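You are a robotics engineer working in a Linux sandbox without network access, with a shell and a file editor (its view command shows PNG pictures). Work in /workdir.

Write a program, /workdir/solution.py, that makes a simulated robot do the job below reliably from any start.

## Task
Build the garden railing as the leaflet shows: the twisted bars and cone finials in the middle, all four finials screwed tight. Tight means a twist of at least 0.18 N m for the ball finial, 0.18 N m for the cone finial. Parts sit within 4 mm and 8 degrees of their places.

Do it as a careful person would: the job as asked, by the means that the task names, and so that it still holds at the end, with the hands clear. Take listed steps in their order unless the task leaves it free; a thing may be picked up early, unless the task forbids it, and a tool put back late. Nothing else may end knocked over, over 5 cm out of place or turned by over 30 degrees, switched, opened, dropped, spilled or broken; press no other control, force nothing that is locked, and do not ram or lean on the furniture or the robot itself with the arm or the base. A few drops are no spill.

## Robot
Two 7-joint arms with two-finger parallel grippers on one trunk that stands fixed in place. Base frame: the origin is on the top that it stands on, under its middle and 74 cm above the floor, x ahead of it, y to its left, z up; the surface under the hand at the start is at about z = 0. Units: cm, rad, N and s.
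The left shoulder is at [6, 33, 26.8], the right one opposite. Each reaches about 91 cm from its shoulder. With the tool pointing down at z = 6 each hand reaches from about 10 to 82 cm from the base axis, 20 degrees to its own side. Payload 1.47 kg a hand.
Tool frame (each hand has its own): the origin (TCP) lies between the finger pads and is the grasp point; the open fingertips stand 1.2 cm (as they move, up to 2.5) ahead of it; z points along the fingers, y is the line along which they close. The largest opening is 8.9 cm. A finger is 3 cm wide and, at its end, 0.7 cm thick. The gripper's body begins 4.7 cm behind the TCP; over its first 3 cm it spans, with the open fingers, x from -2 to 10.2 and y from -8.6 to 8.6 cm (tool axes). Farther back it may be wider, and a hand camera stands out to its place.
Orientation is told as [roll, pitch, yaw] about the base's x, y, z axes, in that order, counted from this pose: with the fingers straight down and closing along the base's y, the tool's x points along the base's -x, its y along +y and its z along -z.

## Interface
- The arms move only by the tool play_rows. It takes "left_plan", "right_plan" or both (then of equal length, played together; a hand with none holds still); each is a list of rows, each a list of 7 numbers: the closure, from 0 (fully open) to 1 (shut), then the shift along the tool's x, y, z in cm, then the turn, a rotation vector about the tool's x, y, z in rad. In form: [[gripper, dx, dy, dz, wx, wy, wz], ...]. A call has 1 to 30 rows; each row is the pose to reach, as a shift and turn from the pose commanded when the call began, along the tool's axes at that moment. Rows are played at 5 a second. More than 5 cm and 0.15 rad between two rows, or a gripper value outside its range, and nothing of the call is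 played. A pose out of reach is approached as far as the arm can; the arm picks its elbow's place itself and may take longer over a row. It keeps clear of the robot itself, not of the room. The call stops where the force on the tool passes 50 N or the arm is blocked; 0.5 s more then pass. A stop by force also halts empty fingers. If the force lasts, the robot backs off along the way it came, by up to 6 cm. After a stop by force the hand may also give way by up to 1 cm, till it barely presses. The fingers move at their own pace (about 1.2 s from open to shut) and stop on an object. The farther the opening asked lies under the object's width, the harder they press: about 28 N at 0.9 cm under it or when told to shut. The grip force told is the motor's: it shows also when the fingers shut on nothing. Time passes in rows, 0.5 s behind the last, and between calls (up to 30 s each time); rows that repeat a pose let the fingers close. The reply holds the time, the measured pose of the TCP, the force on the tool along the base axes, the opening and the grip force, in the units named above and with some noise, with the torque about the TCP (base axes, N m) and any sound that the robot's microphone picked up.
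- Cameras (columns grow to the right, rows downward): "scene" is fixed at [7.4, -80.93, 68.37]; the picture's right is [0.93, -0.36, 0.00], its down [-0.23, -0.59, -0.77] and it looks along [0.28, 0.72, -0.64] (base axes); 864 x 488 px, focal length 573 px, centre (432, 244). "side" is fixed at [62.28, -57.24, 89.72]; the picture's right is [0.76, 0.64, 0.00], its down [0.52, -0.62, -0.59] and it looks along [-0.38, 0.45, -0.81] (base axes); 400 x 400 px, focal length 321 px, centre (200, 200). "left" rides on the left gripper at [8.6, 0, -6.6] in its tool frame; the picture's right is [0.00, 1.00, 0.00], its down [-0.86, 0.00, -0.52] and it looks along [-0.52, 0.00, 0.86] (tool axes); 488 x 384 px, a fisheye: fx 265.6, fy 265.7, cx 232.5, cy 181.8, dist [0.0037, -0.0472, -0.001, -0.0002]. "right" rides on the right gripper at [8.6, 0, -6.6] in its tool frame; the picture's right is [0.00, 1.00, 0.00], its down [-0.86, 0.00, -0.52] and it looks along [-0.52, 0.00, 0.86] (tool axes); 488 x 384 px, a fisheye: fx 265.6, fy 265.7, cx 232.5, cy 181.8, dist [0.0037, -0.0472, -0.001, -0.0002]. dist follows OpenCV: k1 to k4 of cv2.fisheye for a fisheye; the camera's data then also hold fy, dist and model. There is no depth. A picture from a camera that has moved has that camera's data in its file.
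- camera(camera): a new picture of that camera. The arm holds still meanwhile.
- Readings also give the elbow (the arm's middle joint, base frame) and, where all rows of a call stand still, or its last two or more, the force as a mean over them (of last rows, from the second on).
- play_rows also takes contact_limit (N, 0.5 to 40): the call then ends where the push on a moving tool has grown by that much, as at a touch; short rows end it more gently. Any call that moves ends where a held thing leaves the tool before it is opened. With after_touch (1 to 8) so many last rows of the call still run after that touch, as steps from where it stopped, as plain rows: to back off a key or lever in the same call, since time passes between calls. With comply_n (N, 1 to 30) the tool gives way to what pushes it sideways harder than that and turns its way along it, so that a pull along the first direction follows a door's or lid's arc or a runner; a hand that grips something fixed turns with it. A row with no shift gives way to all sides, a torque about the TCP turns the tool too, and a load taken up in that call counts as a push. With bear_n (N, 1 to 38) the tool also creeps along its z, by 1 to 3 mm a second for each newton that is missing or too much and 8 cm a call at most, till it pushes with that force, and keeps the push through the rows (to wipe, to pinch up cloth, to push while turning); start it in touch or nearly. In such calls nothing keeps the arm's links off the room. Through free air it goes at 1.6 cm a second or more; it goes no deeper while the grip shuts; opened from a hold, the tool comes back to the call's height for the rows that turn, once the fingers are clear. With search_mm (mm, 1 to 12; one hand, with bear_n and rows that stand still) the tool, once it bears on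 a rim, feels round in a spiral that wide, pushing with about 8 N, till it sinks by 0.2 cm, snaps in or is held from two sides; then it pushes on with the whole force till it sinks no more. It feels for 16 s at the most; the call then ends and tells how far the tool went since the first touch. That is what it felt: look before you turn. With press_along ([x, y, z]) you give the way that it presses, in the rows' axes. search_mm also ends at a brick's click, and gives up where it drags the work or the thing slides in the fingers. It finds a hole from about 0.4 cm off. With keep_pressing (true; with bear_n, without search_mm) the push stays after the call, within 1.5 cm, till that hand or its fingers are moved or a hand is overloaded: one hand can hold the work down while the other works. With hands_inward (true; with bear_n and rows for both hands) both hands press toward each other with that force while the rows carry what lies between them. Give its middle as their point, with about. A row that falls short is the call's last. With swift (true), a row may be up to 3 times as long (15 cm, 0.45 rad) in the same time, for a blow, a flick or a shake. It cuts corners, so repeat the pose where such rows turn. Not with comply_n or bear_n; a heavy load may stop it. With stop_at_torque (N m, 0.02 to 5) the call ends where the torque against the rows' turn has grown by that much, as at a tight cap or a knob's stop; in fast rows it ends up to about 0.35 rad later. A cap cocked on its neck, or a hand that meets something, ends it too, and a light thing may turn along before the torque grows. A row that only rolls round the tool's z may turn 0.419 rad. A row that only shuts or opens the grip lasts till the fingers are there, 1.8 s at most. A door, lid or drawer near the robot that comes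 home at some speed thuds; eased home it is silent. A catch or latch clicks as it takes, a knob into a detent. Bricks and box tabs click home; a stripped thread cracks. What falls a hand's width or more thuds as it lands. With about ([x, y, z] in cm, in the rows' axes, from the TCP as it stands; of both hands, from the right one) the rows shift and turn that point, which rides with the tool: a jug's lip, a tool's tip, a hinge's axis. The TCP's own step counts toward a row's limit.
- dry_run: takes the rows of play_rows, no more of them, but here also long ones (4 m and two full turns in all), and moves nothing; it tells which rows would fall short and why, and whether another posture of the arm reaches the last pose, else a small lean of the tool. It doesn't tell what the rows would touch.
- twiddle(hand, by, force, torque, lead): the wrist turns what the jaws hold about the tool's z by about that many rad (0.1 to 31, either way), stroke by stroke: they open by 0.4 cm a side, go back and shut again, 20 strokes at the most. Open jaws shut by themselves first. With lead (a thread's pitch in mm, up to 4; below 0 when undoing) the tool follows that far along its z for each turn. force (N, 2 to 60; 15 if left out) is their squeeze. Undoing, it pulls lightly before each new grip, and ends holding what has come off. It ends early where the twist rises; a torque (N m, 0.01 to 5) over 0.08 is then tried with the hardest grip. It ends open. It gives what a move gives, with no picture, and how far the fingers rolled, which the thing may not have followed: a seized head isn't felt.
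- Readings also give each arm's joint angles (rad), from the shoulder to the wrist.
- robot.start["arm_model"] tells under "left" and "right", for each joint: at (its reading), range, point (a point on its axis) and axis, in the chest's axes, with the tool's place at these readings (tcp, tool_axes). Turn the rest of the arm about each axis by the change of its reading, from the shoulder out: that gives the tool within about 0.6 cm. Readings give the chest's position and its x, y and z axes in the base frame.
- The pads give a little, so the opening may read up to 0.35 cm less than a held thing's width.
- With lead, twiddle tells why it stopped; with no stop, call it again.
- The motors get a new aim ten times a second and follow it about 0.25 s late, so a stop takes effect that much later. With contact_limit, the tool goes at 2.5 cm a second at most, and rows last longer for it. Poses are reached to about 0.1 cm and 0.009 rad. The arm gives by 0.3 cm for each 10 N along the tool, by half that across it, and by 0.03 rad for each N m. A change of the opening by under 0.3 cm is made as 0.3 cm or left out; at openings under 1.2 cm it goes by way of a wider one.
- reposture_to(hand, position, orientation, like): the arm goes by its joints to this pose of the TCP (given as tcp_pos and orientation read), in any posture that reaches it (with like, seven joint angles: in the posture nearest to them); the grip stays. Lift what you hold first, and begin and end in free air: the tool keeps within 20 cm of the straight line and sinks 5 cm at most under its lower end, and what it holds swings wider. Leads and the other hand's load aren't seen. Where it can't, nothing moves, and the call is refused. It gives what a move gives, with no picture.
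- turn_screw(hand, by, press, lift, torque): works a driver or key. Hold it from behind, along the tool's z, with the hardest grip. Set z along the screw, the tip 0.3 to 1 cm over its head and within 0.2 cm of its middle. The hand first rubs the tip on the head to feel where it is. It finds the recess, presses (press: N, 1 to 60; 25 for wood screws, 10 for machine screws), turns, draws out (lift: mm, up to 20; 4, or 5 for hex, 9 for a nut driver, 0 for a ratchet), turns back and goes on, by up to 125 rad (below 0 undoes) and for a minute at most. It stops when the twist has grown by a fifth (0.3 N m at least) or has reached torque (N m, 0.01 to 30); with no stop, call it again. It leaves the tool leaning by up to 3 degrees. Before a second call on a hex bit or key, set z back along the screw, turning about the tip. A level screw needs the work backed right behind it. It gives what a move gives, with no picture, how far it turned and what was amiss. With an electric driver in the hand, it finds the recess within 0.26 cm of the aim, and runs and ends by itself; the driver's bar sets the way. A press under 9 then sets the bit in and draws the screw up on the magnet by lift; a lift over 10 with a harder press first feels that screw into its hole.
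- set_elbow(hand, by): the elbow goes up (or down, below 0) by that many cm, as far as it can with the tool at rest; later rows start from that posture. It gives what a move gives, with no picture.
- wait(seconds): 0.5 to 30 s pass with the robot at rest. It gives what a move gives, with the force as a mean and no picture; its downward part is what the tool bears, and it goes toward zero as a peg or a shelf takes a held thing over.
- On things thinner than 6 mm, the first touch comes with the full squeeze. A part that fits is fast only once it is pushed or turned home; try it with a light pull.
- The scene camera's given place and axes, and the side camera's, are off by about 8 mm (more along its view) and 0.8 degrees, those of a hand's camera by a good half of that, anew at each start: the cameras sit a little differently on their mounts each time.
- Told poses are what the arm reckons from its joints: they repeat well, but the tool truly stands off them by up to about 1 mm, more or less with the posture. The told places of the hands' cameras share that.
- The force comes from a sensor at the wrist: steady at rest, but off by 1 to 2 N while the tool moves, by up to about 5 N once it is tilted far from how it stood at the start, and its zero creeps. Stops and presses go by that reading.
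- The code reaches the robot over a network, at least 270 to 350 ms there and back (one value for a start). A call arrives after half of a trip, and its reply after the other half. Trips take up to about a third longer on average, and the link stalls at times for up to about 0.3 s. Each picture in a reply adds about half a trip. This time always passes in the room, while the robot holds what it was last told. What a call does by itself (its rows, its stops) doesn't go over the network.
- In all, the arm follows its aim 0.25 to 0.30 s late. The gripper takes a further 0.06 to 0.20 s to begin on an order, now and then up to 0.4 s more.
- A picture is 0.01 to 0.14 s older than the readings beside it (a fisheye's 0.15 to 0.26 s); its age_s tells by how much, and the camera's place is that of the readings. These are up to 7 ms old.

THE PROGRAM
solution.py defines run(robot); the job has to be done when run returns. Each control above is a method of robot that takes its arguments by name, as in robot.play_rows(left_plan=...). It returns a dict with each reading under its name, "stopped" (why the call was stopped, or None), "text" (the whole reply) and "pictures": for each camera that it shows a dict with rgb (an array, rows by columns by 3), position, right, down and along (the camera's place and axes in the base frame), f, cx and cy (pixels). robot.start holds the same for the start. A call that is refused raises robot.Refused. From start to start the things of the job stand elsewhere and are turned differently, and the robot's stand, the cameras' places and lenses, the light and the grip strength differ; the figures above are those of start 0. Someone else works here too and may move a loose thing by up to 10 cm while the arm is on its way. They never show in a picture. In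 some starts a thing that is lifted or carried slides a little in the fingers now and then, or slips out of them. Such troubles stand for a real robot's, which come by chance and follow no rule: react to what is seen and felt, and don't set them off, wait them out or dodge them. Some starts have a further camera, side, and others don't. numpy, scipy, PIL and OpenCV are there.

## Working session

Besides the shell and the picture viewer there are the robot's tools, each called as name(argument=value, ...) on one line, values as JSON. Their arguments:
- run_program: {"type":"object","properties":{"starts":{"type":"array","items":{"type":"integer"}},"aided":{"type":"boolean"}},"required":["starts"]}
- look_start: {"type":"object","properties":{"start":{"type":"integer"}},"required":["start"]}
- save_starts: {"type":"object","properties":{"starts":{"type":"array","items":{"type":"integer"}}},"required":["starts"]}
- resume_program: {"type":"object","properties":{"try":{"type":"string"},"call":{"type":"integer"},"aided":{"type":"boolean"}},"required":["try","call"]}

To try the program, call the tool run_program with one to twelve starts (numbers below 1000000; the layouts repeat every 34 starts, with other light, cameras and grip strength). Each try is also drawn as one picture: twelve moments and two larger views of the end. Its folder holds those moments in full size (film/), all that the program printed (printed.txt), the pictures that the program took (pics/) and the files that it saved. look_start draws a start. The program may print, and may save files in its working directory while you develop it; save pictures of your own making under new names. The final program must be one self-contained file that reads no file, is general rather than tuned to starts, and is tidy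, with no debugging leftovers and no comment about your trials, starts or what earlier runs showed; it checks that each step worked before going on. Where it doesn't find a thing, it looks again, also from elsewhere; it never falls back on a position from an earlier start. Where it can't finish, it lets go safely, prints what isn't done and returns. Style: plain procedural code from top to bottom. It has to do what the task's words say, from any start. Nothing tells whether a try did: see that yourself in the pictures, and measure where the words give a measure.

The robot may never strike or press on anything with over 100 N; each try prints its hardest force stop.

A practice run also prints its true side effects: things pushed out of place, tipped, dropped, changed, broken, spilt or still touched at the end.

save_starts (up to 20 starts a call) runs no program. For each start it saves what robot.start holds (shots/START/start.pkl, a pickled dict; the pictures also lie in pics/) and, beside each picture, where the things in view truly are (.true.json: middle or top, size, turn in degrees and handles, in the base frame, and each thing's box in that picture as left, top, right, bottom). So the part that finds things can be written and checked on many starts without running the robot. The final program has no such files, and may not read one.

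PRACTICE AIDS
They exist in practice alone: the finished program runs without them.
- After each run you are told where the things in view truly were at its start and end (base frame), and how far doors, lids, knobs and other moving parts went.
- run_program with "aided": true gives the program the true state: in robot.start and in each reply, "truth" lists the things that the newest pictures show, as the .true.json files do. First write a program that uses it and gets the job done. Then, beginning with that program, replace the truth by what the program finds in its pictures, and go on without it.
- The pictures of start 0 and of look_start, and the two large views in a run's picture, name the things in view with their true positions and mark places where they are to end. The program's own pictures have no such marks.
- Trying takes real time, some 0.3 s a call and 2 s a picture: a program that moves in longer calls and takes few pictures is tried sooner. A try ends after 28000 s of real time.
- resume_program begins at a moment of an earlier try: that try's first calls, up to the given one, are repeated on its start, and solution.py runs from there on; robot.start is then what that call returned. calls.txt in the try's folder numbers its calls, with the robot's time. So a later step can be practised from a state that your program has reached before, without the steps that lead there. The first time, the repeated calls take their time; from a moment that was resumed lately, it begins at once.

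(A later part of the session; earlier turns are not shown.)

```bash
cd /workdir && sed -n 470,930p dev/p5_steps.py
```

```text
def shift_to(hold, spot, height, step=0.1):
    """Shifts the held part till its foot is over the spot at this height. Returns whether it touched something before."""
    miss = np.r_[spot, height] - held_pose(hold)[:3, 3]
    touched = slide(hold["hand"], shifted(S["aim"][hold["hand"]], miss), step=step, contact_limit=3)
    check_hold()
    return bool(touched)


def measure_held(hold, views):
    """Fits the part's pose in the fingers anew: how it has swung, and how it has slid unless that has been felt."""
    kind, gauged, base = hold["kind"], hold.get("gauged", False), hold["held"]
    views = [without(view, drawn(besides())) for view in views]
    if kind in PROFILES:
        base = hold["gripped"] @ pose(UP * gauged * (inverse(hold["gripped"]) @ base)[2, 3])
    about, back = base @ pose((0, 0, hold["height"])), pose((0, 0, -hold["height"]))
    model = SHAPES["bar end" if kind in BARS else kind]

    def best(starts, across, depth, pitch):
        fits = []
        for slid, swung in starts:
            start = nudged(about, (0, 0, -slid, 0, swung, 0))
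            spread = (across, max(across, 0.1), depth, 0.01, pitch, 0.01 if kind in RAILS else 1e-4)
            x, quality = fit(lambda x: [(view, model, view["tool"] @ nudged(start, x) @ back) for view in views],
                             spread, swell=model["swell"])
            fits.append((quality - 0.01 * slid - min(0.3 * abs(swung), 0.09), x + (0, 0, -slid, 0, swung, 0), nudged(start, x) @ back))
        debug("held", kind, len(starts), *[np.round(v, 2) for v in max(fits, key=lambda entry: entry[0])[:2]])
        return max(fits, key=lambda entry: entry[0])

    if kind not in BARS:
        swings, across = ((0, 0.15, -0.15), 0.3) if kind in RAILS else ((0, 0.3, -0.3)[:1 + 2 * (kind in FINIALS)], 0.01)
        quality, x, held = best([(0, swung) for swung in swings], across, 0.3, 0.05)
        if abs(x[2]) < (0.4 if kind in RAILS else 0.25) or gauged:
            swung = kind in RAILS or abs(x[4]) > 0.1
            quality, x, held = best([(0, x[4] * swung)], 0.3 if kind in RAILS else 0.03, 1e-4, 0.05 if swung else 0.003)
    elif held_by_pin(hold) and not gauged:
        quality, x, held = best([(slid, 0) for slid in (0, 1.5, 3, 4.5)], 0.1, 1.0, 0.003)
    else:
        quality, x, held = best([(0, swung) for swung in (0, 0.05, -0.05, 0.12, -0.12)], 0.1, 1e-4, 0.05)
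        if quality < 0.65:
            quality, x, held = best([(0, swung) for swung in np.arange(-1.19, 0.6, 0.07)], 0.1, 1e-4, 0.05)
    if quality > 0.25:
        hold["held"] = held
    if kind in FINIALS:
        if apart(hold["held"], hold["gripped"])[1] > 0.14:
            raise Astray(f"the {NAMES[kind]} has swung in the fingers")
        hold["held"] = pose(hold["held"][:3, 3], hold["gripped"][:3, :3])


def measure_seat(hold, views, x):
    """Fits the railing anew, and returns the frame of the foot as it is best taken for this seat."""
    kind = hold["kind"]
    views = [without(view, [(SHAPES[kind], view["tool"] @ hold["held"])]) for view in views]
    if not find_railing(views):
        raise Astray("the railing is not where it was")
    if kind in BARS:
        return fit_pose([without(view, drawn(besides(S["foot"]))) for view in views], SHAPES["foot"], foot(),
                        (0.2, 0.2, 0, 0, 0, 0.02), (3, 2, 2))[0]
    if kind in FINIALS:
        top = joined([(SHAPES[thing["kind"]], thing["seat"]) for thing in built() if thing["kind"] not in BARS])
        found, quality = fit_pose(views, top, foot(), (0.15, 0.15, 0, 0, 0, 0.01), (3, 2, 2))
        debug("top", (inverse(foot()) @ found)[:2, 3], round(quality, 2))
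        return found
    shifts = []
    for place in (-4, 4) if kind in RAILS else (x,):
        pin = foot() @ pose((place, 0, SOCKET_FLOOR))
        found, quality = fit_pose(views, SHAPES["pin"], pin, (0.15, 0.15, 0, 0, 0, 0), (4, 3, 2, 2))
        debug("pin", (inverse(pin) @ found)[:2, 3], round(quality, 2))
        shifts += [found[:3, 3] - pin[:3, 3]] * (quality > 0.4)
    return shifted(foot(), np.mean(shifts, 0)) if shifts else foot()


def sight(hold, x, spin):
    """Looks at the held part and its seat from two sides. Returns the seat."""
    hand, kind, views = hold["hand"], hold["kind"], []
    for spot in sightings(kind, hold["held"], foot() @ flat_pose(x, 0, hover_z(kind), spin)):
        if slide(hand, spot, contact_limit=6):
            lift(hold, held_height(hold) + 2)
        pause()
        views.append(look(hand))
    check_hold()
    measure_held(hold, views)
    return measure_seat(hold, views, x) @ flat_pose(x, 0, SEAT_Z[kind], spin)


def come_over(hold, seat, entry):
    """Brings the held part's foot down to just over the rim of a seat. Returns whether it touched something before.

    A ball finial comes down a little farther in, and only then moves over: its foot is as wide as the scroll leaves room.
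    """
    hand, steps = hold["hand"], [(seat, 0.9, 0.2), (seat, 0.3, 0.1)]
    if hold["kind"] == "ball":
        inside = shifted(seat, 0.3 * inward(seat))
        steps = [(inside, 1.3, 0.3), (inside, 0.2, 0.1), (seat, 0.2, 0.06)]
    slide(hand, raised(steps[0][0], max(held_height(hold), entry + 1.3) - seat[2, 3]) @ inverse(hold["held"]))
    for frame, height, step in steps:
        if shift_to(hold, frame[:2, 3], entry + height, step):
            return True
    debug("over", (inverse(seat) @ held_pose(hold))[:2, 3])
    return False


def inward(seat):
    """The direction along the railing from a seat toward the middle."""
    return foot()[:3, 0] * np.sign(foot()[:3, 0] @ (foot() - seat)[:3, 3])


def gauge(hold, seat):
    """Touches the rim of the seat with the part, a little off its middle, to learn how low the part is in the fingers."""
    hand, entry = hold["hand"], entry_z(hold["kind"])
    across = S["aim"][hand][:3, 1]
    aside = across * np.copysign(0.9 if hold["kind"] in BARS else 0.6, across @ (foot() - seat)[:3, 3])
    if come_over(hold, shifted(seat, aside), entry):
        lift(hold, held_height(hold) + 0.5)
    if lower(hold, min(held_height(hold) - 1.0, entry - 0.6), 0.06, 2):
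        slid = held_height(hold) - entry
        debug("gauge", round(slid, 2), reading(hand, "contact_force"))
        hold.update(held=shifted(hold["held"], -slid * tool_now(hand)[2, :3]), gauged=True)
    lift(hold, hover_z(hold["kind"]))


def press(hold, rolls=(0, 0, 0), **how):
    """Bears down on the held part while it is turned about its axis by these angles."""
    hand, part = hold["hand"], S["aim"][hold["hand"]] @ hold["held"]
    play(hand, [part @ flat_pose(0, 0, 0, roll) @ inverse(hold["held"]) for roll in rolls],
         bear_n=5, press_along=[float(v) for v in -S["aim"][hand][2, :3]], **how)
    say(f"press {held_height(hold):.2f}", hand)
    check_hold()


def entered(hold, entry):
    return held_height(hold) < entry - (0.11 if hold["kind"] in FINIALS else 0.45)


def try_in(hold, seat, entry):
    """Lowers the held part from over its seat till it touches. Returns whether it got as low as the rim."""
    if not come_over(hold, seat, entry):
        lower(hold, entry - 0.8, 0.06 if hold["kind"] in FINIALS else 0.08)
    if hold["kind"] in BARS and entry - 0.45 < held_height(hold) < entry - 0.1:
        lower(hold, entry - 0.8, limit=5)
    tr(hold["kind"], seat[:3, 3])
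    say(f"in {held_height(hold) - entry:.2f}", hold["hand"])
    return held_height(hold) < entry + 0.2


def held_by_pin(hold):
    return hold["kind"] in BARS and gap_now(hold["hand"]) < 1.0


def turn_in(hold, seat, entry):
    """Tries a bar that may have turned in the fingers at one angle after another, till it goes in."""
    for angle in (0.11, -0.11, 0.22, -0.22, 0.33, -0.33):
        if entered(hold, entry):
            return
        lift(hold, entry + 1.3)
        debug("turn", angle)
        if not try_in(hold, seat @ flat_pose(0, 0, 0, angle), entry):
            return


def hop_in(hold, seat, entry):
    """Sets the part lightly on one spot after another, the likeliest first, till it goes in."""
    spots = np.stack(np.meshgrid(*[np.linspace(-0.4, 0.4, 33)] * 2), -1)
    chance = sum(weight * np.exp(-0.5 * (spots ** 2).sum(2) / spread ** 2) for weight, spread in ((1, 0.07), (0.06, 0.16)))
    turns = np.array([1, -1, 0, 1, -1, 0, 1, -1]) * 0.007 * (hold["kind"] in RAILS)
    for angle in turns[:8 if hold["kind"] in BARS else 5]:
        if entered(hold, entry):
            return
        chance[abs(spots - (inverse(seat) @ held_pose(hold))[:2, 3]).max(2) < 0.06] *= 0.4 if angle else 0.1
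        aim = spots[np.unravel_index(cv2.blur(chance, (5, 5)).argmax(), chance.shape)]
        chance[abs(spots - aim).max(2) < 0.06] *= 0.6
        lift(hold, entry + 1.3)
        debug("hop", aim)
        if not try_in(hold, seat @ flat_pose(*aim, 0, angle), entry):
            return


def sits_right(hold):
    """Whether a part that went lower than the rim did so by going in, rather than by swinging in the fingers."""
    if hold["kind"] in RAILS:
        seen = dict(hold, gauged=True)
        pause()
        measure_held(seen, [look(hold["hand"])])
        return apart(seen["held"], hold["held"])[1] < 0.04
    return hold["kind"] not in FINIALS or held_height(hold) > THREAD_START - 0.25


def enter(hold, seat, entry):
    """Lowers the held part over the rim of its seat, feeling for the way in if need be. Returns whether it went in."""
    if try_in(hold, seat, entry):
        if hold["kind"] in PROFILES and not entered(hold, entry):
            press(hold, search_mm=3)
        if held_by_pin(hold):
            turn_in(hold, seat, entry)
        hop_in(hold, seat, entry)
    return entered(hold, entry) and sits_right(hold)


def push_home(hold):
    """Lowers a part that has entered its seat as far as it goes. Returns whether it has come to rest on something."""
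    kind = hold["kind"]
    wiggle = {"rolls": np.array([1, 0, -1, 0, 1, 0, -1, 0]) * (0.01 if kind in RAILS else 0.1)}
    for help_it in (wiggle if kind in RAILS else {"search_mm": 2}, wiggle, None):
        touched = lower(hold, SEAT_Z[kind] - 0.7, 0.2, 5)
        say(f"down {held_height(hold) - SEAT_Z[kind]:.2f}", hold["hand"])
        if not touched or held_height(hold) < SEAT_Z[kind] + 0.4 or not help_it:
            return touched
        press(hold, **help_it)


def run_down(hand, kind, axis):
    """Spins a finial that sits on its pin till it begins to resist."""
    yaw, height = heading(-tool_now(hand)[:2, 0]), TURNING_TIPS[kind] + tip_ahead(GRIPS[kind][1])
    label("screw")
    for _ in range(9):
        reply = keep(S["robot"].twiddle(hand=hand, by=6.2, force=15, lead=0.1))
        S["aim"][hand], S["closure"][hand], S["hold"] = tool_now(hand), 1 - gap_now(hand) / OPEN, None
        say("twiddle", hand)
        if reply["stopped"]:
            return
        slide(hand, tool_pose((*axis, height + 0.3), yaw), step=0.2, contact_limit=6)
        slide(hand, raised(S["aim"][hand], height - tool_now(hand)[2, 3]), step=0.1, contact_limit=6)


def leave_seat(hand, width):
    set_gap(hand, width + 1.6)
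    S["hold"] = None
    slide(hand, raised(S["aim"][hand], max(PIN_TOP + 9.5 - S["aim"][hand][2, 3], 0)))


def straddle(thing, x, tips, offset, yaws, stroke):
    """Brings a hand's open fingers down round a finial on its pin, shifted by offset toward the middle of the railing.

    Returns the hand and the tool poses at the two ends of a stroke, or None.
    """
    width, seat, options = GRIPS[thing["kind"]][1], foot() @ pose((x, 0, 0)), []
    for yaw in yaws:
        tool = tool_pose(seat[:3, 3] + offset * inward(seat) + (tips + tip_ahead(width)) * UP, heading(foot()[:3, 0]) + yaw)
        ends = [seat @ flat_pose(0, 0, 0, angle) @ inverse(seat) @ tool for angle in (stroke, -stroke)]
        options.append({"path": [raised(tool, 7), tool, *ends], "cost": 0})
    for hand in (S["busy"], other(S["busy"])):
        ranked = choose(hand, options, width + 1.6, skip=[thing], alone=True)
        if roomy(ranked):
            employ(hand)
            set_gap(hand, width + 1.6)
            option = go(ranked)
            if option and not slide(hand, option["path"][1], step=0.4, contact_limit=5):
                slide(hand, raised(S["aim"][hand], option["path"][1][2, 3] - tool_now(hand)[2, 3]), step=0.1, contact_limit=5)
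                return hand, option["path"][2:]
            leave_seat(hand, width)
    return None


def tighten(thing, x):
    """Turns a finial in short, slow strokes with the hardest grip.

    Returns whether it has resisted the full twist twice, or None if the fingers find no finial there.
    """
    kind, width, stops = thing["kind"], GRIPS[thing["kind"]][1], 0
    hand, ends = straddle(thing, x, TIGHTENING_TIPS[kind], 0.6, spins(2), 0.3) or (None, None)
    if hand is None:
        return False
    label("tighten")
    for _ in range(8):
        slide(hand, ends[0], contact_limit=6)
        if set_gap(hand, 0) < 1.0:
            leave_seat(hand, width)
            return None
        stopped = play(hand, [between(*ends, share) for share in np.arange(1, 31) / 30], stop_at_torque=TWIST)
        say(f"stroke {apart(ends[0], tool_now(hand))[1]:.2f}", hand)
        set_gap(hand, width + 1.0)
        stops += "torque grew" in (stopped or "")
        if stops == 2:
            break
    leave_seat(hand, width)
    return stops == 2


def fasten(thing, x):
    """Makes a finial tight, spinning it farther on as long as it is not down. Returns the same as tighten."""
    kind = thing["kind"]
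    for _ in range(3):
        tight = thing["pose"][2, 3] < SEAT_Z[kind] + 0.35 and tighten(thing, x)
        if tight or tight is None:
            return tight
        hand, _ = straddle(thing, x, TURNING_TIPS[kind], 0, spins(4), 0.9) or (None, None)
        if hand:
            run_down(hand, kind, apply(foot(), (x, 0, 0))[:2])
            leave_seat(hand, GRIPS[kind][1])
        thing["pose"] = foot() @ pose((x, 0, SEAT_Z[kind]))
    return False


def inspect(kind, x):
    """Looks at a seat from the side. Returns the pose of the part that is there, or None."""
    model, best = SHAPES[kind], (None, 0.36)
    if kind in BARS:
        model = dict(model, points=np.maximum(model["points"], (-1, -1, 9)))
    label("check " + kind)
    yaws = sorted(heading(foot()[:3, 1]) + np.array([0, 0.5, -0.5, np.pi, np.pi + 0.5, np.pi - 0.5]),
                  key=lambda yaw: abs(wrap(yaw - heading(-S["aim"][S["busy"]][:2, 0]))))
    for first in (0, 3):
        for view in view_at(apply(foot(), (x, 0, 18)), (22, 27, 33), np.roll(yaws, first), (-0.3, 0)):
            best = max([best, *seat_fits(view, kind, model, x)], key=lambda entry: entry[1])
        tr(kind, apply(foot(), (x, 0, SEAT_Z[kind])))
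        if best[0] is not None:
            break
    return best[0]


def seat_fits(view, kind, model, x):
    """Poses and merits of a part that is in its seat, or stuck above it."""
    fit_railing([without(view, [(SHAPES[kind], foot() @ pose((x, 0, SEAT_Z[kind])))])], foot())
    fits = []
    for rise in (0, 0.7, 1.4, 2.1, 2.8, 3.5):
        frame, quality = fit_pose([view], model, foot() @ pose((x, 0, SEAT_Z[kind] + rise)),
                                  (0.05, 0.05, 0.3, 0, 0.02 * (kind in RAILS), 0), (4, 3, 2, 2))
        fits.append((frame, quality - 0.1 * (rise > 0)))
    debug("check", kind, [(round(frame[2, 3] - SEAT_Z[kind], 2), round(quality, 2)) for frame, quality in fits])
    return fits


def bring_in(hold, x, option):
    """Measures the held part and its seat, and brings the one into the other."""
    kind = hold["kind"]
    for attempt in range(5):
        railing, held = foot(), hold["held"]
        seat = sight(hold, x, option["spin"])
        if apart(railing, foot())[0] > 1.5 or apart(held, hold["held"])[1] > 0.2:
            option = carry(hold, seatings(kind, hold["held"], x))
            continue
        if not hold.get("gauged") and (attempt or kind in BARS + FINIALS):
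            gauge(hold, seat)
            seat = sight(hold, x, option["spin"])
        seat = seat @ flat_pose(0, 0, 0, (0, 0, 0.1, -0.1, 0)[attempt] * (kind in BARS))
        if enter(hold, seat, entry_z(kind)) and (kind in FINIALS or push_home(hold)):
            return
        hold["gauged"] = False
        lift(hold, hover_z(kind))
    blame(option)
    raise Astray(f"the {NAMES[kind]} does not go in")


def put(hold, x):
    """Carries the held part into its seat and lets go. Returns whether it was felt to be home."""
    hand, kind = hold["hand"], hold["kind"]
    label("put " + kind)
    option = carry(hold, seatings(kind, hold["held"], x))
    try:
        bring_in(hold, x, option)
        home = abs(held_height(hold) - SEAT_Z[kind]) < 0.45
        if kind in FINIALS:
            run_down(hand, kind, held_pose(hold)[:2, 3])
    except Astray:
        if gap_now(hand) > EMPTY:
            raise
        home = False
    leave_seat(hand, hold["width"])
    hold["thing"]["pose"] = foot() @ pose((x, 0, SEAT_Z[kind]))
    return home


def confirm(thing, x, home):
    """Checks a part that was put in its seat, and counts it as built if it is right. Returns whether it is."""
    kind, found = thing["kind"], inspect(thing["kind"], x)
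    if kind in FINIALS:
        thing["pose"] = thing["pose"] if found is None else found
        home = tighten(thing, x) if found is None else fasten(thing, x)
        found = None if home is None else inspect(kind, x)
    if found is None:
        print(f"The {NAMES[kind]} does not show in its seat; looking for it on the table.")
        forget(thing)
        survey(kind)
        forget(*[each for each in loose(kind) if home and apart(each["pose"], thing["pose"])[0] < 1.5])
        if not (home and missing(kind)):
            return False
        found = thing["pose"]
        S["things"].append(thing)
    thing["pose"] = found
    thing.pop("stowed", None)
    if abs(found[2, 3] - SEAT_Z[kind]) < (0.6 if home else 0.3) and (home or kind not in FINIALS):
        thing["seat"] = flat_pose(x, 0, SEAT_Z[kind], 0)
        move_foot(foot())
    elif kind in FINIALS:
        raise Stuck(f"the {NAMES[kind]} does not get tight")
    return "seat" in thing


# ---------------------------------------------------------------- the job

def build_in(kind, x):
    """Does one step of the leaflet, looking the table over again whenever something has gone astray."""
    stale, S["failed"] = False, []
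    for _ in range(30):
        thing = None
        try:
            if stale or not loose(kind):
                survey(kind)
                stale = False
            if not loose(kind):
                raise Stuck(f"no loose {NAMES[kind]} is found")
            for S["leeway"] in (0.0, 1.0):
                thing, plan = plan_step(kind, x)
                if plan:
                    break
            if plan is None:
                debug("PLAN drag", kind, thing["pose"][:3, 3], round(lean(thing["pose"]), 2))
                drag(thing)
                continue
            debug("PLAN", kind, x, plan["hand"], round(plan["score"], 1), round(plan["cost"], 1), "stop" * ("places" in plan), "rough" * ("rough" in plan), thing["pose"][:3, 3], round(lean(thing["pose"]), 2))
            hold, S["leeway"] = take(thing, plan), 0.0
            if hold and "places" in hold:
                set_down(hold)
            elif hold and confirm(thing, x, put(hold, x)):
                return
        except (Astray, ValueError, S["robot"].Refused) as trouble:
            print(f"{trouble}; looking again")
            debug("ASTRAY", trouble, "" if isinstance(trouble, Astray) else __import__("traceback").format_exc())
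            dev_count()
            give_back()
            forget(thing)
            stale, S["leeway"] = True, 0.0
    raise Stuck(f"the {NAMES[kind]} cannot be fitted")


def get_bearings():
    for _ in range(3):
        try:
            return first_survey()
        except (Astray, ValueError, S["robot"].Refused) as trouble:
            print(f"{trouble}; looking again")
            debug("ASTRAY", trouble, __import__("traceback").format_exc())
    raise Stuck("the foot rail is not found")


def run(robot):
    robot = Spy(robot)
    S.clear()
    S.update(robot=robot, reply=robot.start, arm={}, things=[], room=[], failed=[], doubts=[], hold=None, leeway=0.0, busy="left", dice=np.random.default_rng(0),
             mount={hand: np.zeros(6) for hand in HANDS}, parked=dict.fromkeys(HANDS, False), closure=dict.fromkeys(HANDS, 0.0))
    S["aim"] = {hand: tool_now(hand) for hand in HANDS}
    load_arms(robot.start)
    todo = list(STEPS)
    try:
        get_bearings()
        while todo:
            build_in(*todo[0])
            del todo[0]
        print("The railing is built and all four finials are tight.")
    except Stuck as trouble:
        give_back()
        print(f"Stopped: {trouble}. Not done: {', '.join(NAMES[kind] for kind, _ in todo)}.")
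    finally:
        dev_save()
    for hand in (S["busy"], other(S["busy"])):
        park(hand)
```

```bash
cd /workdir && sed -n 1,400p dev/p4_find.py
```

```text
# ---------------------------------------------------------------- the things on the table

def foot():
    return S["foot"]["pose"]


def of_kind(*kinds):
    return [thing for thing in S["things"] if thing["kind"] in kinds]


def built():
    return [thing for thing in S["things"] if "seat" in thing]


def loose(*kinds):
    return [thing for thing in of_kind(*kinds) if "seat" not in thing]


def besides(*things):
    """All things that have a place, but for these."""
    return [thing for thing in S["things"] if thing["pose"] is not None and not any(thing is left_out for left_out in things)]


def forget(*things):
    S["things"] = besides(*things)


def missing(kind):
    return COUNTS[kind] - len(of_kind(kind))


def lying(frame):
    return lean(frame) > 0.9


def middle_of(kind, frame):
    return apply(frame, (0, 0, MIDDLES[kind]))


def drawn(things):
    return [(SHAPES[thing["kind"]], thing["pose"]) for thing in things if thing["kind"] not in ("block", "rest")]


def railing_shape():
    return joined([(SHAPES["foot"], np.eye(4))] + [(SHAPES[thing["kind"]], thing["seat"]) for thing in built()])


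def move_foot(frame):
    S["foot"]["pose"] = frame
    for thing in built():
        thing["pose"] = frame @ thing["seat"]


# ---------------------------------------------------------------- finding things in the pictures

CELL, CORNER = 0.5, np.array([-15.0, -90.0])
CELLS = CORNER + CELL * np.stack(np.indices((230, 330)), -1)
TINTS = ("iron", "copper", "brass", "wood", "paper", "light")
TINT_OF = {"knuckle": "copper", **dict.fromkeys(FINIALS, "brass"), **dict.fromkeys(BARS + RAILS, "iron")}
LEVELS = np.arange(0.6, 16)  # heights at which long parts are looked for
REST_TOP = 1.2
PERCHES = (2.3, 3.9, 5.5, 17.0, 20.8)  # heights of a round part that rests on another thing
TEMPLATES = {  # (tint, height, patch, weight) in the thing's own frame
    "foot": [("iron", 2.6, rectangle(15.5, 1.2), 0.5),
             *[("iron", 1.3, rectangle(1.1, 1.4, x, y), 0.125) for x in (-14, 14) for y in (-3.9, 3.9)],
             *[("iron", 1.3, rectangle(10.5, 0.7, 0, y), -0.4) for y in (-4, 4)],
             *[("iron", 1.3, rectangle(0.6, 4, x), -0.1) for x in (-17.8, 17.8)]],
    "block": [*[("light", 4, rectangle(10, 0.7, 0, y), 0.7) for y in (-2.7, 2.7)],
              *[("light", 4, rectangle(0.5, 3.2, x), 0.3) for x in (-9.6, 9.6)],
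              *[("light", 4, rectangle(10, 0.5, 0, y), -0.7) for y in (-4.7, 4.7)],
              *[("light", 4, rectangle(0.5, 3.2, x), -0.3) for x in (-11.5, 11.5)],
              ("wood", 4, rectangle(12, 5), 0.5), *[("iron", 9, rectangle(0.5, 0.5, x), 0.15) for x in BLOCK_X]],
    "leaflet": [("paper", 1.3, rectangle(20, 0.4, 0, -8.1), 0.4), ("wood", 0, rectangle(20, 0.6, 0, -10.9), 0.3),
                *[("paper", z, rectangle(0.5, 1.2, x, 0.7 * z - 9.5), 0.1) for z in (4, 9, 20) for x in (-20.2, 20.2)],
                *[("paper", z, rectangle(0.5, 1.2, x, 0.7 * z - 9.5), -0.1) for z in (4, 9, 20) for x in (-22.2, 22.2)]],
}
POSTURES = {"knuckle": (0, 1.22, 1.57), "ball": (0, 1.52), "cone": (0, 1.5, 1.76)}  # how far a round part leans at rest


def tints(view):
    """How much (0 to 255) each pixel looks like each material, judged against the wood of the table."""
    if "tints" not in view:
        logs = np.log(view["image"] + 6)
        tone = np.stack([logs[..., 1], logs[..., 0] - logs[..., 1], logs[..., 1] - logs[..., 2]], -1)
        seen = tone[::4, ::4][view["free"][::4, ::4] > 0]
        warmth = seen[:, 1] / 2 + seen[:, 2]
        wood = np.percentile(warmth, 80)
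        for _ in range(3):
            near = abs(warmth - wood) < 0.12
            wood = np.median(warmth[near])
        light, red, yellow = np.moveaxis(tone - np.median(seen[near], 0), -1, 0)
        grey, dark = np.clip(-(red / 2 + yellow + 0.08) / 0.17, 0, 1), np.clip(-(light + 0.45) / 0.4, 0, 1)
        copper, brass = np.clip((red - yellow / 4 - 0.07) / 0.12, 0, 1), np.clip((yellow - 1.3 * red - 0.12) / 0.15, 0, 1)
        paper, coloured = grey * np.clip((light + 0.15) / 0.3, 0, 1), np.maximum(copper, brass)
        iron = np.maximum(grey * np.clip((0.35 - light) / 0.3, 0, 1), dark) * (1 - coloured)
        shares = (iron, copper, brass, (1 - grey) * (1 - coloured), paper, np.clip(light / 1.2 + 0.5, 0, 1))
        view["tints"] = {tint: np.uint8(255 * share) for tint, share in zip(TINTS, shares)}
    return view["tints"]


def unblocked(view):
    """The view without the robot's own body and, once it is known, the leaflet."""
    balls = [(0, 0, 4, 5), (-3, 0, 10, 6), *[(-6, 0, z, 5) for z in range(16, 70, 7)]]
    for hand in HANDS:
        points, axes, tools = chain(hand, view["joints"][hand][None])
        centres, radii = link_spheres(points, axes)
        balls += [(*shoulder(hand)[:2], z, 5.8) for z in range(3, 34, 4)] + list(np.column_stack([centres[0], radii]))
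        if hand != view["hand"]:
            balls += [(*apply(tools[0], (2, 0, z)), 8.5) for z in (-2, -10, -20)]
    balls = np.array(balls)
    out = balls[:, :3] - view["eye"][:3, 3]
    limits = np.sqrt(np.maximum((out ** 2).sum(1) - balls[:, 3] ** 2, 0))
    sight = rays(view, np.stack(np.indices(view["free"].shape)[::-1], -1)[2::4, 2::4])
    hidden = cv2.resize(np.uint8((sight @ out.T > limits).any(-1)), view["free"].shape[::-1], interpolation=cv2.INTER_NEAREST)
    tints(view)
    return without(dict(view, free=view["free"] & (1 - hidden)), drawn(of_kind("leaflet")))


def over_table(view):
    """The view without what lies beyond the table's edges."""
    sight = rays(view, np.stack(np.indices(view["free"].shape)[::-1], -1)[2::4, 2::4])
    spots = view["eye"][:3, 3] + sight * view["eye"][2, 3] / np.maximum(-sight[..., 2:], 0.01)
    inside = cv2.resize(np.uint8(on_table(spots, 1)), view["free"].shape[::-1], interpolation=cv2.INTER_NEAREST)
    return dict(view, free=view["free"] & inside)


def charter(views):
    """Returns chart(tint, height): the tint on a level plane, as the mean of the views, in cells."""
    charts = {}

    def chart(tint, height):
        if (tint, height) not in charts:
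            points = np.float32(np.dstack([CELLS, np.full(CELLS.shape[:2], height)]))
            layer = "wood" if tint == "seen" else tint
            seen = total = 0
            for view in views:
                eye = np.float32(view["eye"])
                pixels, out = project(dict(view, eye=eye), points), points - eye[:3, 3]
                weight = sample(view["free"], pixels) * (1600 / np.einsum("...k,...k", out, out))
                seen, total = seen + weight, total + weight * sample(tints(view)[layer], pixels)
            total = 1.2 * (total / 255 - seen / 2) if tint == "light" else total / 255
            charts["seen", height], charts[layer, height] = seen, total / (seen + 0.1)
        return charts[tint, height]

    return chart


def patch_mask(polygon, frame, size, corner):
    corners = (apply(frame, level(polygon, 0))[:, 1::-1] - corner[::-1]) / CELL
    fine = cv2.fillPoly(np.zeros(np.array(size) * 3, np.float32), [np.int32(np.round((corners * 3 + 1) * 16))], 1, cv2.LINE_8, 4)
    return cv2.resize(fine, size[::-1], interpolation=cv2.INTER_AREA)


def match(chart, template, turns=np.pi, count=60):
    """The level pose on the table at which a template fits the charts best, and its score."""
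    reach = int(max(np.hypot(*np.array(patch).T).max() for _, _, patch, _ in template) / CELL) + 2
    best = (None, -np.inf)
    for yaw in np.arange(count) * turns / count:
        kernels = {}
        for tint, height, patch, weight in template:
            mask = patch_mask(patch, flat_pose(0, 0, 0, yaw), (2 * reach + 1,) * 2, np.full(2, -reach * CELL))
            kernels[tint, height] = kernels.get((tint, height), 0) + mask * weight / mask.sum()
        score = sum(cv2.filter2D(chart(*key), -1, kernel, borderType=cv2.BORDER_CONSTANT) for key, kernel in kernels.items())
        cell = np.unravel_index(np.argmax(np.where(on_table(CELLS), score, -9)), score.shape)
        if score[cell] > best[1]:
            best = (flat_pose(*CELLS[cell], 0, yaw), float(score[cell]))
    return best


def on_table(points, margin=0):
    far, right, left = S["edges"]
    return (abs(points[..., 0] - (far - 10) / 2) < (far + 10) / 2 - margin) & (points[..., 1] > right + margin) & (points[..., 1] < left - margin)


def table_edges(chart):
    """Where the table ends ahead of the robot, to its right and to its left."""
    seen = np.minimum(chart("seen", 0), 0.3)
    wood, edges = chart("wood", 0) * seen, []
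    for axis, band, start, step in ((0, slice(90, 270), 120, 1), (1, slice(40, 160), 110, -1), (1, slice(40, 160), 250, 1)):
        share = np.moveaxis(wood, axis, 0)[:, band].sum(1) / (np.moveaxis(seen, axis, 0)[:, band].sum(1) + 1e-6)
        bare = np.flatnonzero(share[start::step] < 0.4)
        edges.append(CORNER[axis] + CELL * (start + step * (bare[0] if len(bare) else len(share[start::step]))))
    return edges


def nearest_views(views, point, count):
    """The views that show the point best."""
    def badness(view):
        around = point + np.array([(0, 0, 0), (2, 0, 0), (-2, 0, 0), (0, 2, 0), (0, -2, 0)])
        hidden = 1 - sample(view["free"], project(view, around)[None]).mean()
        return norm(view["eye"][:3, 3] - point) * (1 + 4 * hidden)
    return sorted(views, key=badness)[:count]


def views_for(kind, point, views, known):
    """The views that show a part at the point best, without the known things that may hide it or be taken for it."""
    clear = []
    for view in nearest_views(views, point, 6):
        sight = np.linspace(point, view["eye"][:3, 3], 50)[3:]
        masked = [thing for thing in known if kind not in PROFILES or TINT_OF.get(thing["kind"]) == TINT_OF[kind]
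                  or box_distance(boxes_of(thing), sight).min() < 1.2]
        clear.append(without(view, drawn(masked)))
    return nearest_views(clear, point, 4)


def overlap(views, kind, frame):
    """How well a part's silhouettes agree with the pixels of its colour there (intersection over union)."""
    both = either = 1e-6
    for view in views:
        mask = silhouette(view, apply(frame, SHAPES[kind]["points"]), SHAPES[kind])
        x, y, width, height = cv2.boundingRect(mask)
        rim = int(0.8 * view["f"] / norm(view["eye"][:3, 3] - middle_of(kind, frame))) + 1
        window = np.s_[max(y - rim, 0):y + height + rim, max(x - rim, 0):x + width + rim]
        mask, tint = mask[window], tints(view)[TINT_OF[kind]][window] / 255
        free = view["free"][window] * cv2.dilate(mask, np.ones((2 * rim + 1,) * 2, np.uint8))
        both, either = both + (np.minimum(mask, tint) * free).sum(), either + (np.maximum(mask, tint) * free).sum()
    return both / either


def shown(views, kind, frame):
    """The share of a part's silhouettes that is not masked."""
    masks = [silhouette(view, apply(frame, SHAPES[kind]["points"]), SHAPES[kind]) for view in views]
    return sum((mask & view["free"]).sum() for mask, view in zip(masks, views)) / (sum(mask.sum() for mask in masks) + 1)


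def lowest(kind, frame):
    return apply(frame, SHAPES[kind]["points"])[:, 2].min()


def grounded(kind, frame):
    return raised(frame, -lowest(kind, frame))


def roll_of(frame):
    return np.arctan2(frame[2, 1], frame[2, 2])


def on_face(frame):
    """Whether a rail in this pose lies level on one of its faces, or all but."""
    return abs(frame[2, 0]) < 0.025 and abs(wrap(roll_of(frame), np.pi / 2)) < 0.3


def refit(kind, frame, views, reaches=(8, 5, 3, 2, 2), anyhow=False):
    """Fits a resting thing anew, as it rests or else anyhow. Returns its pose and the quality."""
    model, about = SHAPES[kind], flat_pose(*middle_of(kind, frame), heading(frame[:3, 0]))
    if kind in RAILS and on_face(frame) and not anyhow:
        roll = roll_of(frame) - wrap(roll_of(frame), np.pi / 2)
        frame = about @ pose(axes=turn((roll, 0, 0))) @ pose((0, 0, -MIDDLES[kind]))
        spread = (0.7, 0.7, 0.2, 0, 0, 0.1)
    elif kind in RAILS:
        spread = (0.7, 0.7, 0.7, 0.3, 0.05, 0.1) if anyhow else (0.7, 0.7, 0.2, 0.1, 0.02, 0.1)
    elif kind in BARS and lean(frame) < 0.3:
        spread = (0.7, 0.7, 0.7, 0.03, 0.03, 0.3) if anyhow else (0.7, 0.7, 0, 0.005, 0.005, 0.01)
        about = pose(apply(frame, (0, 0, 2)))
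        model = dict(model, points=np.maximum(model["points"], (-1, -1, BLOCK_TOP - BLOCK_FLOOR)))
    else:
        about = flat_pose(*middle_of(kind, frame), heading(frame[:3, 2]))
        spread = (0.7, 0.7, 0.5 * anyhow, 0, 0.15 * anyhow, 0.2 * (kind not in PROFILES or lean(frame) > 0.1))
    return fit_pose(views, model, frame, spread, reaches, about)


def bores_shown(views, frame):
    """How dark a knuckle's bore shows in each view that should see it."""
    darkness = []
    for view, (height, side) in product(views, ((KNUCKLE_HIGH, 1), (0, -1))):
        points = apply(frame, level([(0, 0), *circle(0.68, 8)], height))
        sight = view["eye"][:3, 3] - points[0]
        if side * frame[:3, 2] @ sight > 0.3 * norm(sight):
            red = sample(view["image"], project(view, points)[None])[0, :, 0] + 5
            darkness.append(np.clip(1 - red[0] / np.median(red[1:]), -0.2, 0.5))
    return darkness


def likeness(views, kind, frame):
    return overlap(views, kind, frame) + (0.4 * sum(bores_shown(views, frame)) / len(views) if kind == "knuckle" else 0)


def judged(kind, frame, views, reaches=(5, 3, 2, 2), anyhow=False):
    """Fits a part anew. Returns (score, kind, pose); a part that does not rest flat on the table scores a little less."""
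    frame, quality = refit(kind, frame, views, reaches, anyhow)
    if kind in RAILS and anyhow and on_face(frame):
        return judged(kind, frame, views, reaches[-3:])
    if kind in BARS and anyhow and abs(frame[2, 2]) < 0.04 and middle_of(kind, frame)[2] < 1.35:
        frame = flat_pose(*frame[:2, 3], 0, heading(frame[:3, 2])) @ pose(axes=turn((0, np.pi / 2, 0)))
        return judged(kind, grounded(kind, frame), views, reaches)
    share, sunk = 0.7 if kind in PROFILES else 0.4, max(-lowest(kind, frame), 0)
    doubt = anyhow * (0.09 if kind == "straight" else 0.03) + 0.15 * max(sunk - 0.15, 0) + max(0.45 - shown(views, kind, frame), 0)
    return share * likeness(views, kind, frame) + (1 - share) * quality - doubt, kind, raised(frame, sunk)


def best_of(entries, kind=None):
    return max((entry for entry in entries if kind in (None, entry[1])), key=lambda entry: entry[0])


def perched(points):
    """Whether a round part with its middle at these points could rest on or against another thing."""
    return box_distance(fixtures(loose(*PROFILES)), points) < 1.9


def identify_round(kinds, spot, views):
    """How each of the round parts might lie or stand at the spot. Returns (score, kind, pose) entries."""
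    found, anyhow = [], bool(perched(spot[None])[0])
    for kind in kinds:
        for tilt in POSTURES[kind] + (0.6, 2.3)[:anyhow * (1 + (kind in FINIALS))]:
            frames = [flat_pose(*spot, yaw) @ pose(axes=turn((0, tilt, 0))) @ pose((0, 0, -MIDDLES[kind]))
                      for yaw in spins(16 if tilt else 1)]
            frames = [raised(grounded(kind, frame), max(spot[2] - 1.45, 0)) for frame in frames]
            frames.sort(key=lambda frame: -likeness(views, kind, frame))
            for frame in frames[:1] + [frame for frame in frames if frame[:2, 2] @ frames[0][:2, 2] < -0.15][:1]:
                if spot[2] < 2 and tilt in POSTURES[kind]:
                    found.append(judged(kind, frame, views))
                if anyhow:
                    found.append(judged(kind, frame, views, anyhow=True))
    debug("identify", spot, [(kind[0] + str(round(lean(frame), 1)), round(float(score), 2)) for score, kind, frame in sorted(found, key=lambda e: -e[0])[:4]])
    return found


def long_fits(kinds, middle, along, views):
    """Fits of the bars or rails in all ways in which they might lie or stand along a line."""
    along = along * np.copysign(1, along[2])
    flat, reaches = flat_pose(*middle, heading(along)), (6, 4, 3, 2)
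    sloped = flat @ pose(axes=turn((0, -np.arcsin(along[2]), 0)))
    if kinds[0] in RAILS:
        poses = [(kind, pose(axes=turn((roll, 0, 0))) @ pose((0, 0, -0.4)), abs(roll) != 0.7)
                 for kind in kinds for roll in (0, 0.7, -0.7, 1.57, -1.57, 3.14)[:4 if kind == "straight" else 6]]
    else:
        poses = [(kinds[-1], pose(axes=turn((0, end * np.pi / 2, 0))) @ flat_pose(0, 0, -reach, spin), True)
                 for end in (1, -1)[:1 + (along[2] < 0.8)] for reach in (6, 8) for spin in (0, 0.8)[:1 + (along[2] > 0.8)]]
    found = [judged(kind, sloped @ own, views, reaches, True) for kind, own, _ in poses]
    if along[2] < 0.15 and middle[2] < 3.5:
        found += [judged(kind, raised(grounded(kind, flat @ own), height), views, reaches)
                  for kind, own, stable in poses if stable for height in (0, REST_TOP)[:1 + (own[2, 2] > 0.9)]]
    return found


def line_of(kind, frame):
    """The middle and the direction of a rail, or of a bar's dark body."""
    return (middle_of(kind, frame), frame[:3, 0]) if kind in RAILS else (apply(frame, UP * BAR_BODY / 2), frame[:3, 2])


def identify_long(kinds, line, views, found=()):
    """How each of the bars or rails might lie or stand near the line. Returns entries as above, with those given."""
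    found, rails = list(found), kinds[0] in RAILS
    for _ in range(1 if found else 2):
        found += long_fits(kinds, *line, views)
        for kind in kinds:
            frame = best_of(found, kind if rails else None)[2]
            along = line_of(kind, frame)[1]
            settled = on_face(frame) if rails else abs(along[2]) < 0.02
            shift = max(np.arange(-5, 5.1, 0.5), key=lambda shift: overlap(views, kind, shifted(frame, along * shift)))
            found += [judged(kind, shifted(frame, along * by), views, anyhow=not settled) for by in {0, shift}]
        line = line_of(*best_of(found)[1:])
    debug("identify", *line, [(kind[:2] + str(round(lean(frame), 1)), round(float(score), 2)) for score, kind, frame in sorted(found, key=lambda e: -e[0])[:6]])
    return found


def blobs(chart, tint):
    """Places in space where the charts show a round part of this tint, the clearest first."""
    found = []
    for height in (1.3, *PERCHES):
        allowed = on_table(CELLS, 1) & (height < 2 or perched(np.dstack([CELLS, np.full(CELLS.shape[:2], height)])))
        values = cv2.GaussianBlur(chart(tint, height) * np.minimum(chart("seen", height) + 0.3, 1), (0, 0), 1.2) * allowed
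        while values.max() > 0.2 and len(found) < 60:
            spot, strength = CELLS[np.unravel_index(values.argmax(), values.shape)], values.max()
            for _ in range(3):
                weight = np.maximum(values - 0.4 * strength, 0) * (np.linalg.norm(CELLS - spot, axis=2) < 2.6)
                spot = (CELLS * weight[..., None]).sum((0, 1)) / weight.sum()
            found.append((strength - 0.04 * (height > 2), np.r_[spot, height]))
            values[np.linalg.norm(CELLS - spot, axis=2) < 3.0] = 0
    return [spot for _, spot in sorted(found, key=lambda entry: -entry[0])]


def iron_volume(views):
    """How much each cell of the space over the table looks like iron; cells that are not seen get a middling value."""
    chart = charter(views)
    seen = np.stack([chart("seen", height) for height in LEVELS], -1)
    return (np.stack([chart("iron", height) for height in LEVELS], -1) * seen + 0.2) / (seen + 0.7)


def probe(volume, points):
    """The mean of a volume over each row of points."""
    return map_coordinates(volume, ((points - (*CORNER, LEVELS[0])) / (CELL, CELL, 1)).T, order=1, mode="nearest").mean(0)


def unlikeliness(points):
    """How far rows of points along long parts are from resting: sunk into other things, off the table, or touching nothing."""
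    room, low = box_distance(fixtures(of_kind("rest")), points), points[..., 2].min(-1)
    return 0.5 * ((room < 0) | ~on_table(points, 2)).mean(-1) + 0.05 * np.maximum(np.minimum(room.min(-1) - 1.2, low - 1.8), 0)


def clearest_line(views, length, flank):
    """The (middle, direction) of the line in space that shows iron best, with none beside it; None if there is none."""
    volume = iron_volume(views) - 0.6 * S["clutter"]
    seeds = (*CORNER, LEVELS[0]) + (CELL, CELL, 1) * np.argwhere((volume > 0.45) & (volume - cv2.blur(volume, (11, 11)) > 0.2))
    seeds = seeds[box_distance(fixtures(of_kind("rest")), seeds) > 0]
    if len(seeds) < 5:
        return None
    ends = seeds[S["dice"].integers(len(seeds), size=(400000, 2))]
```

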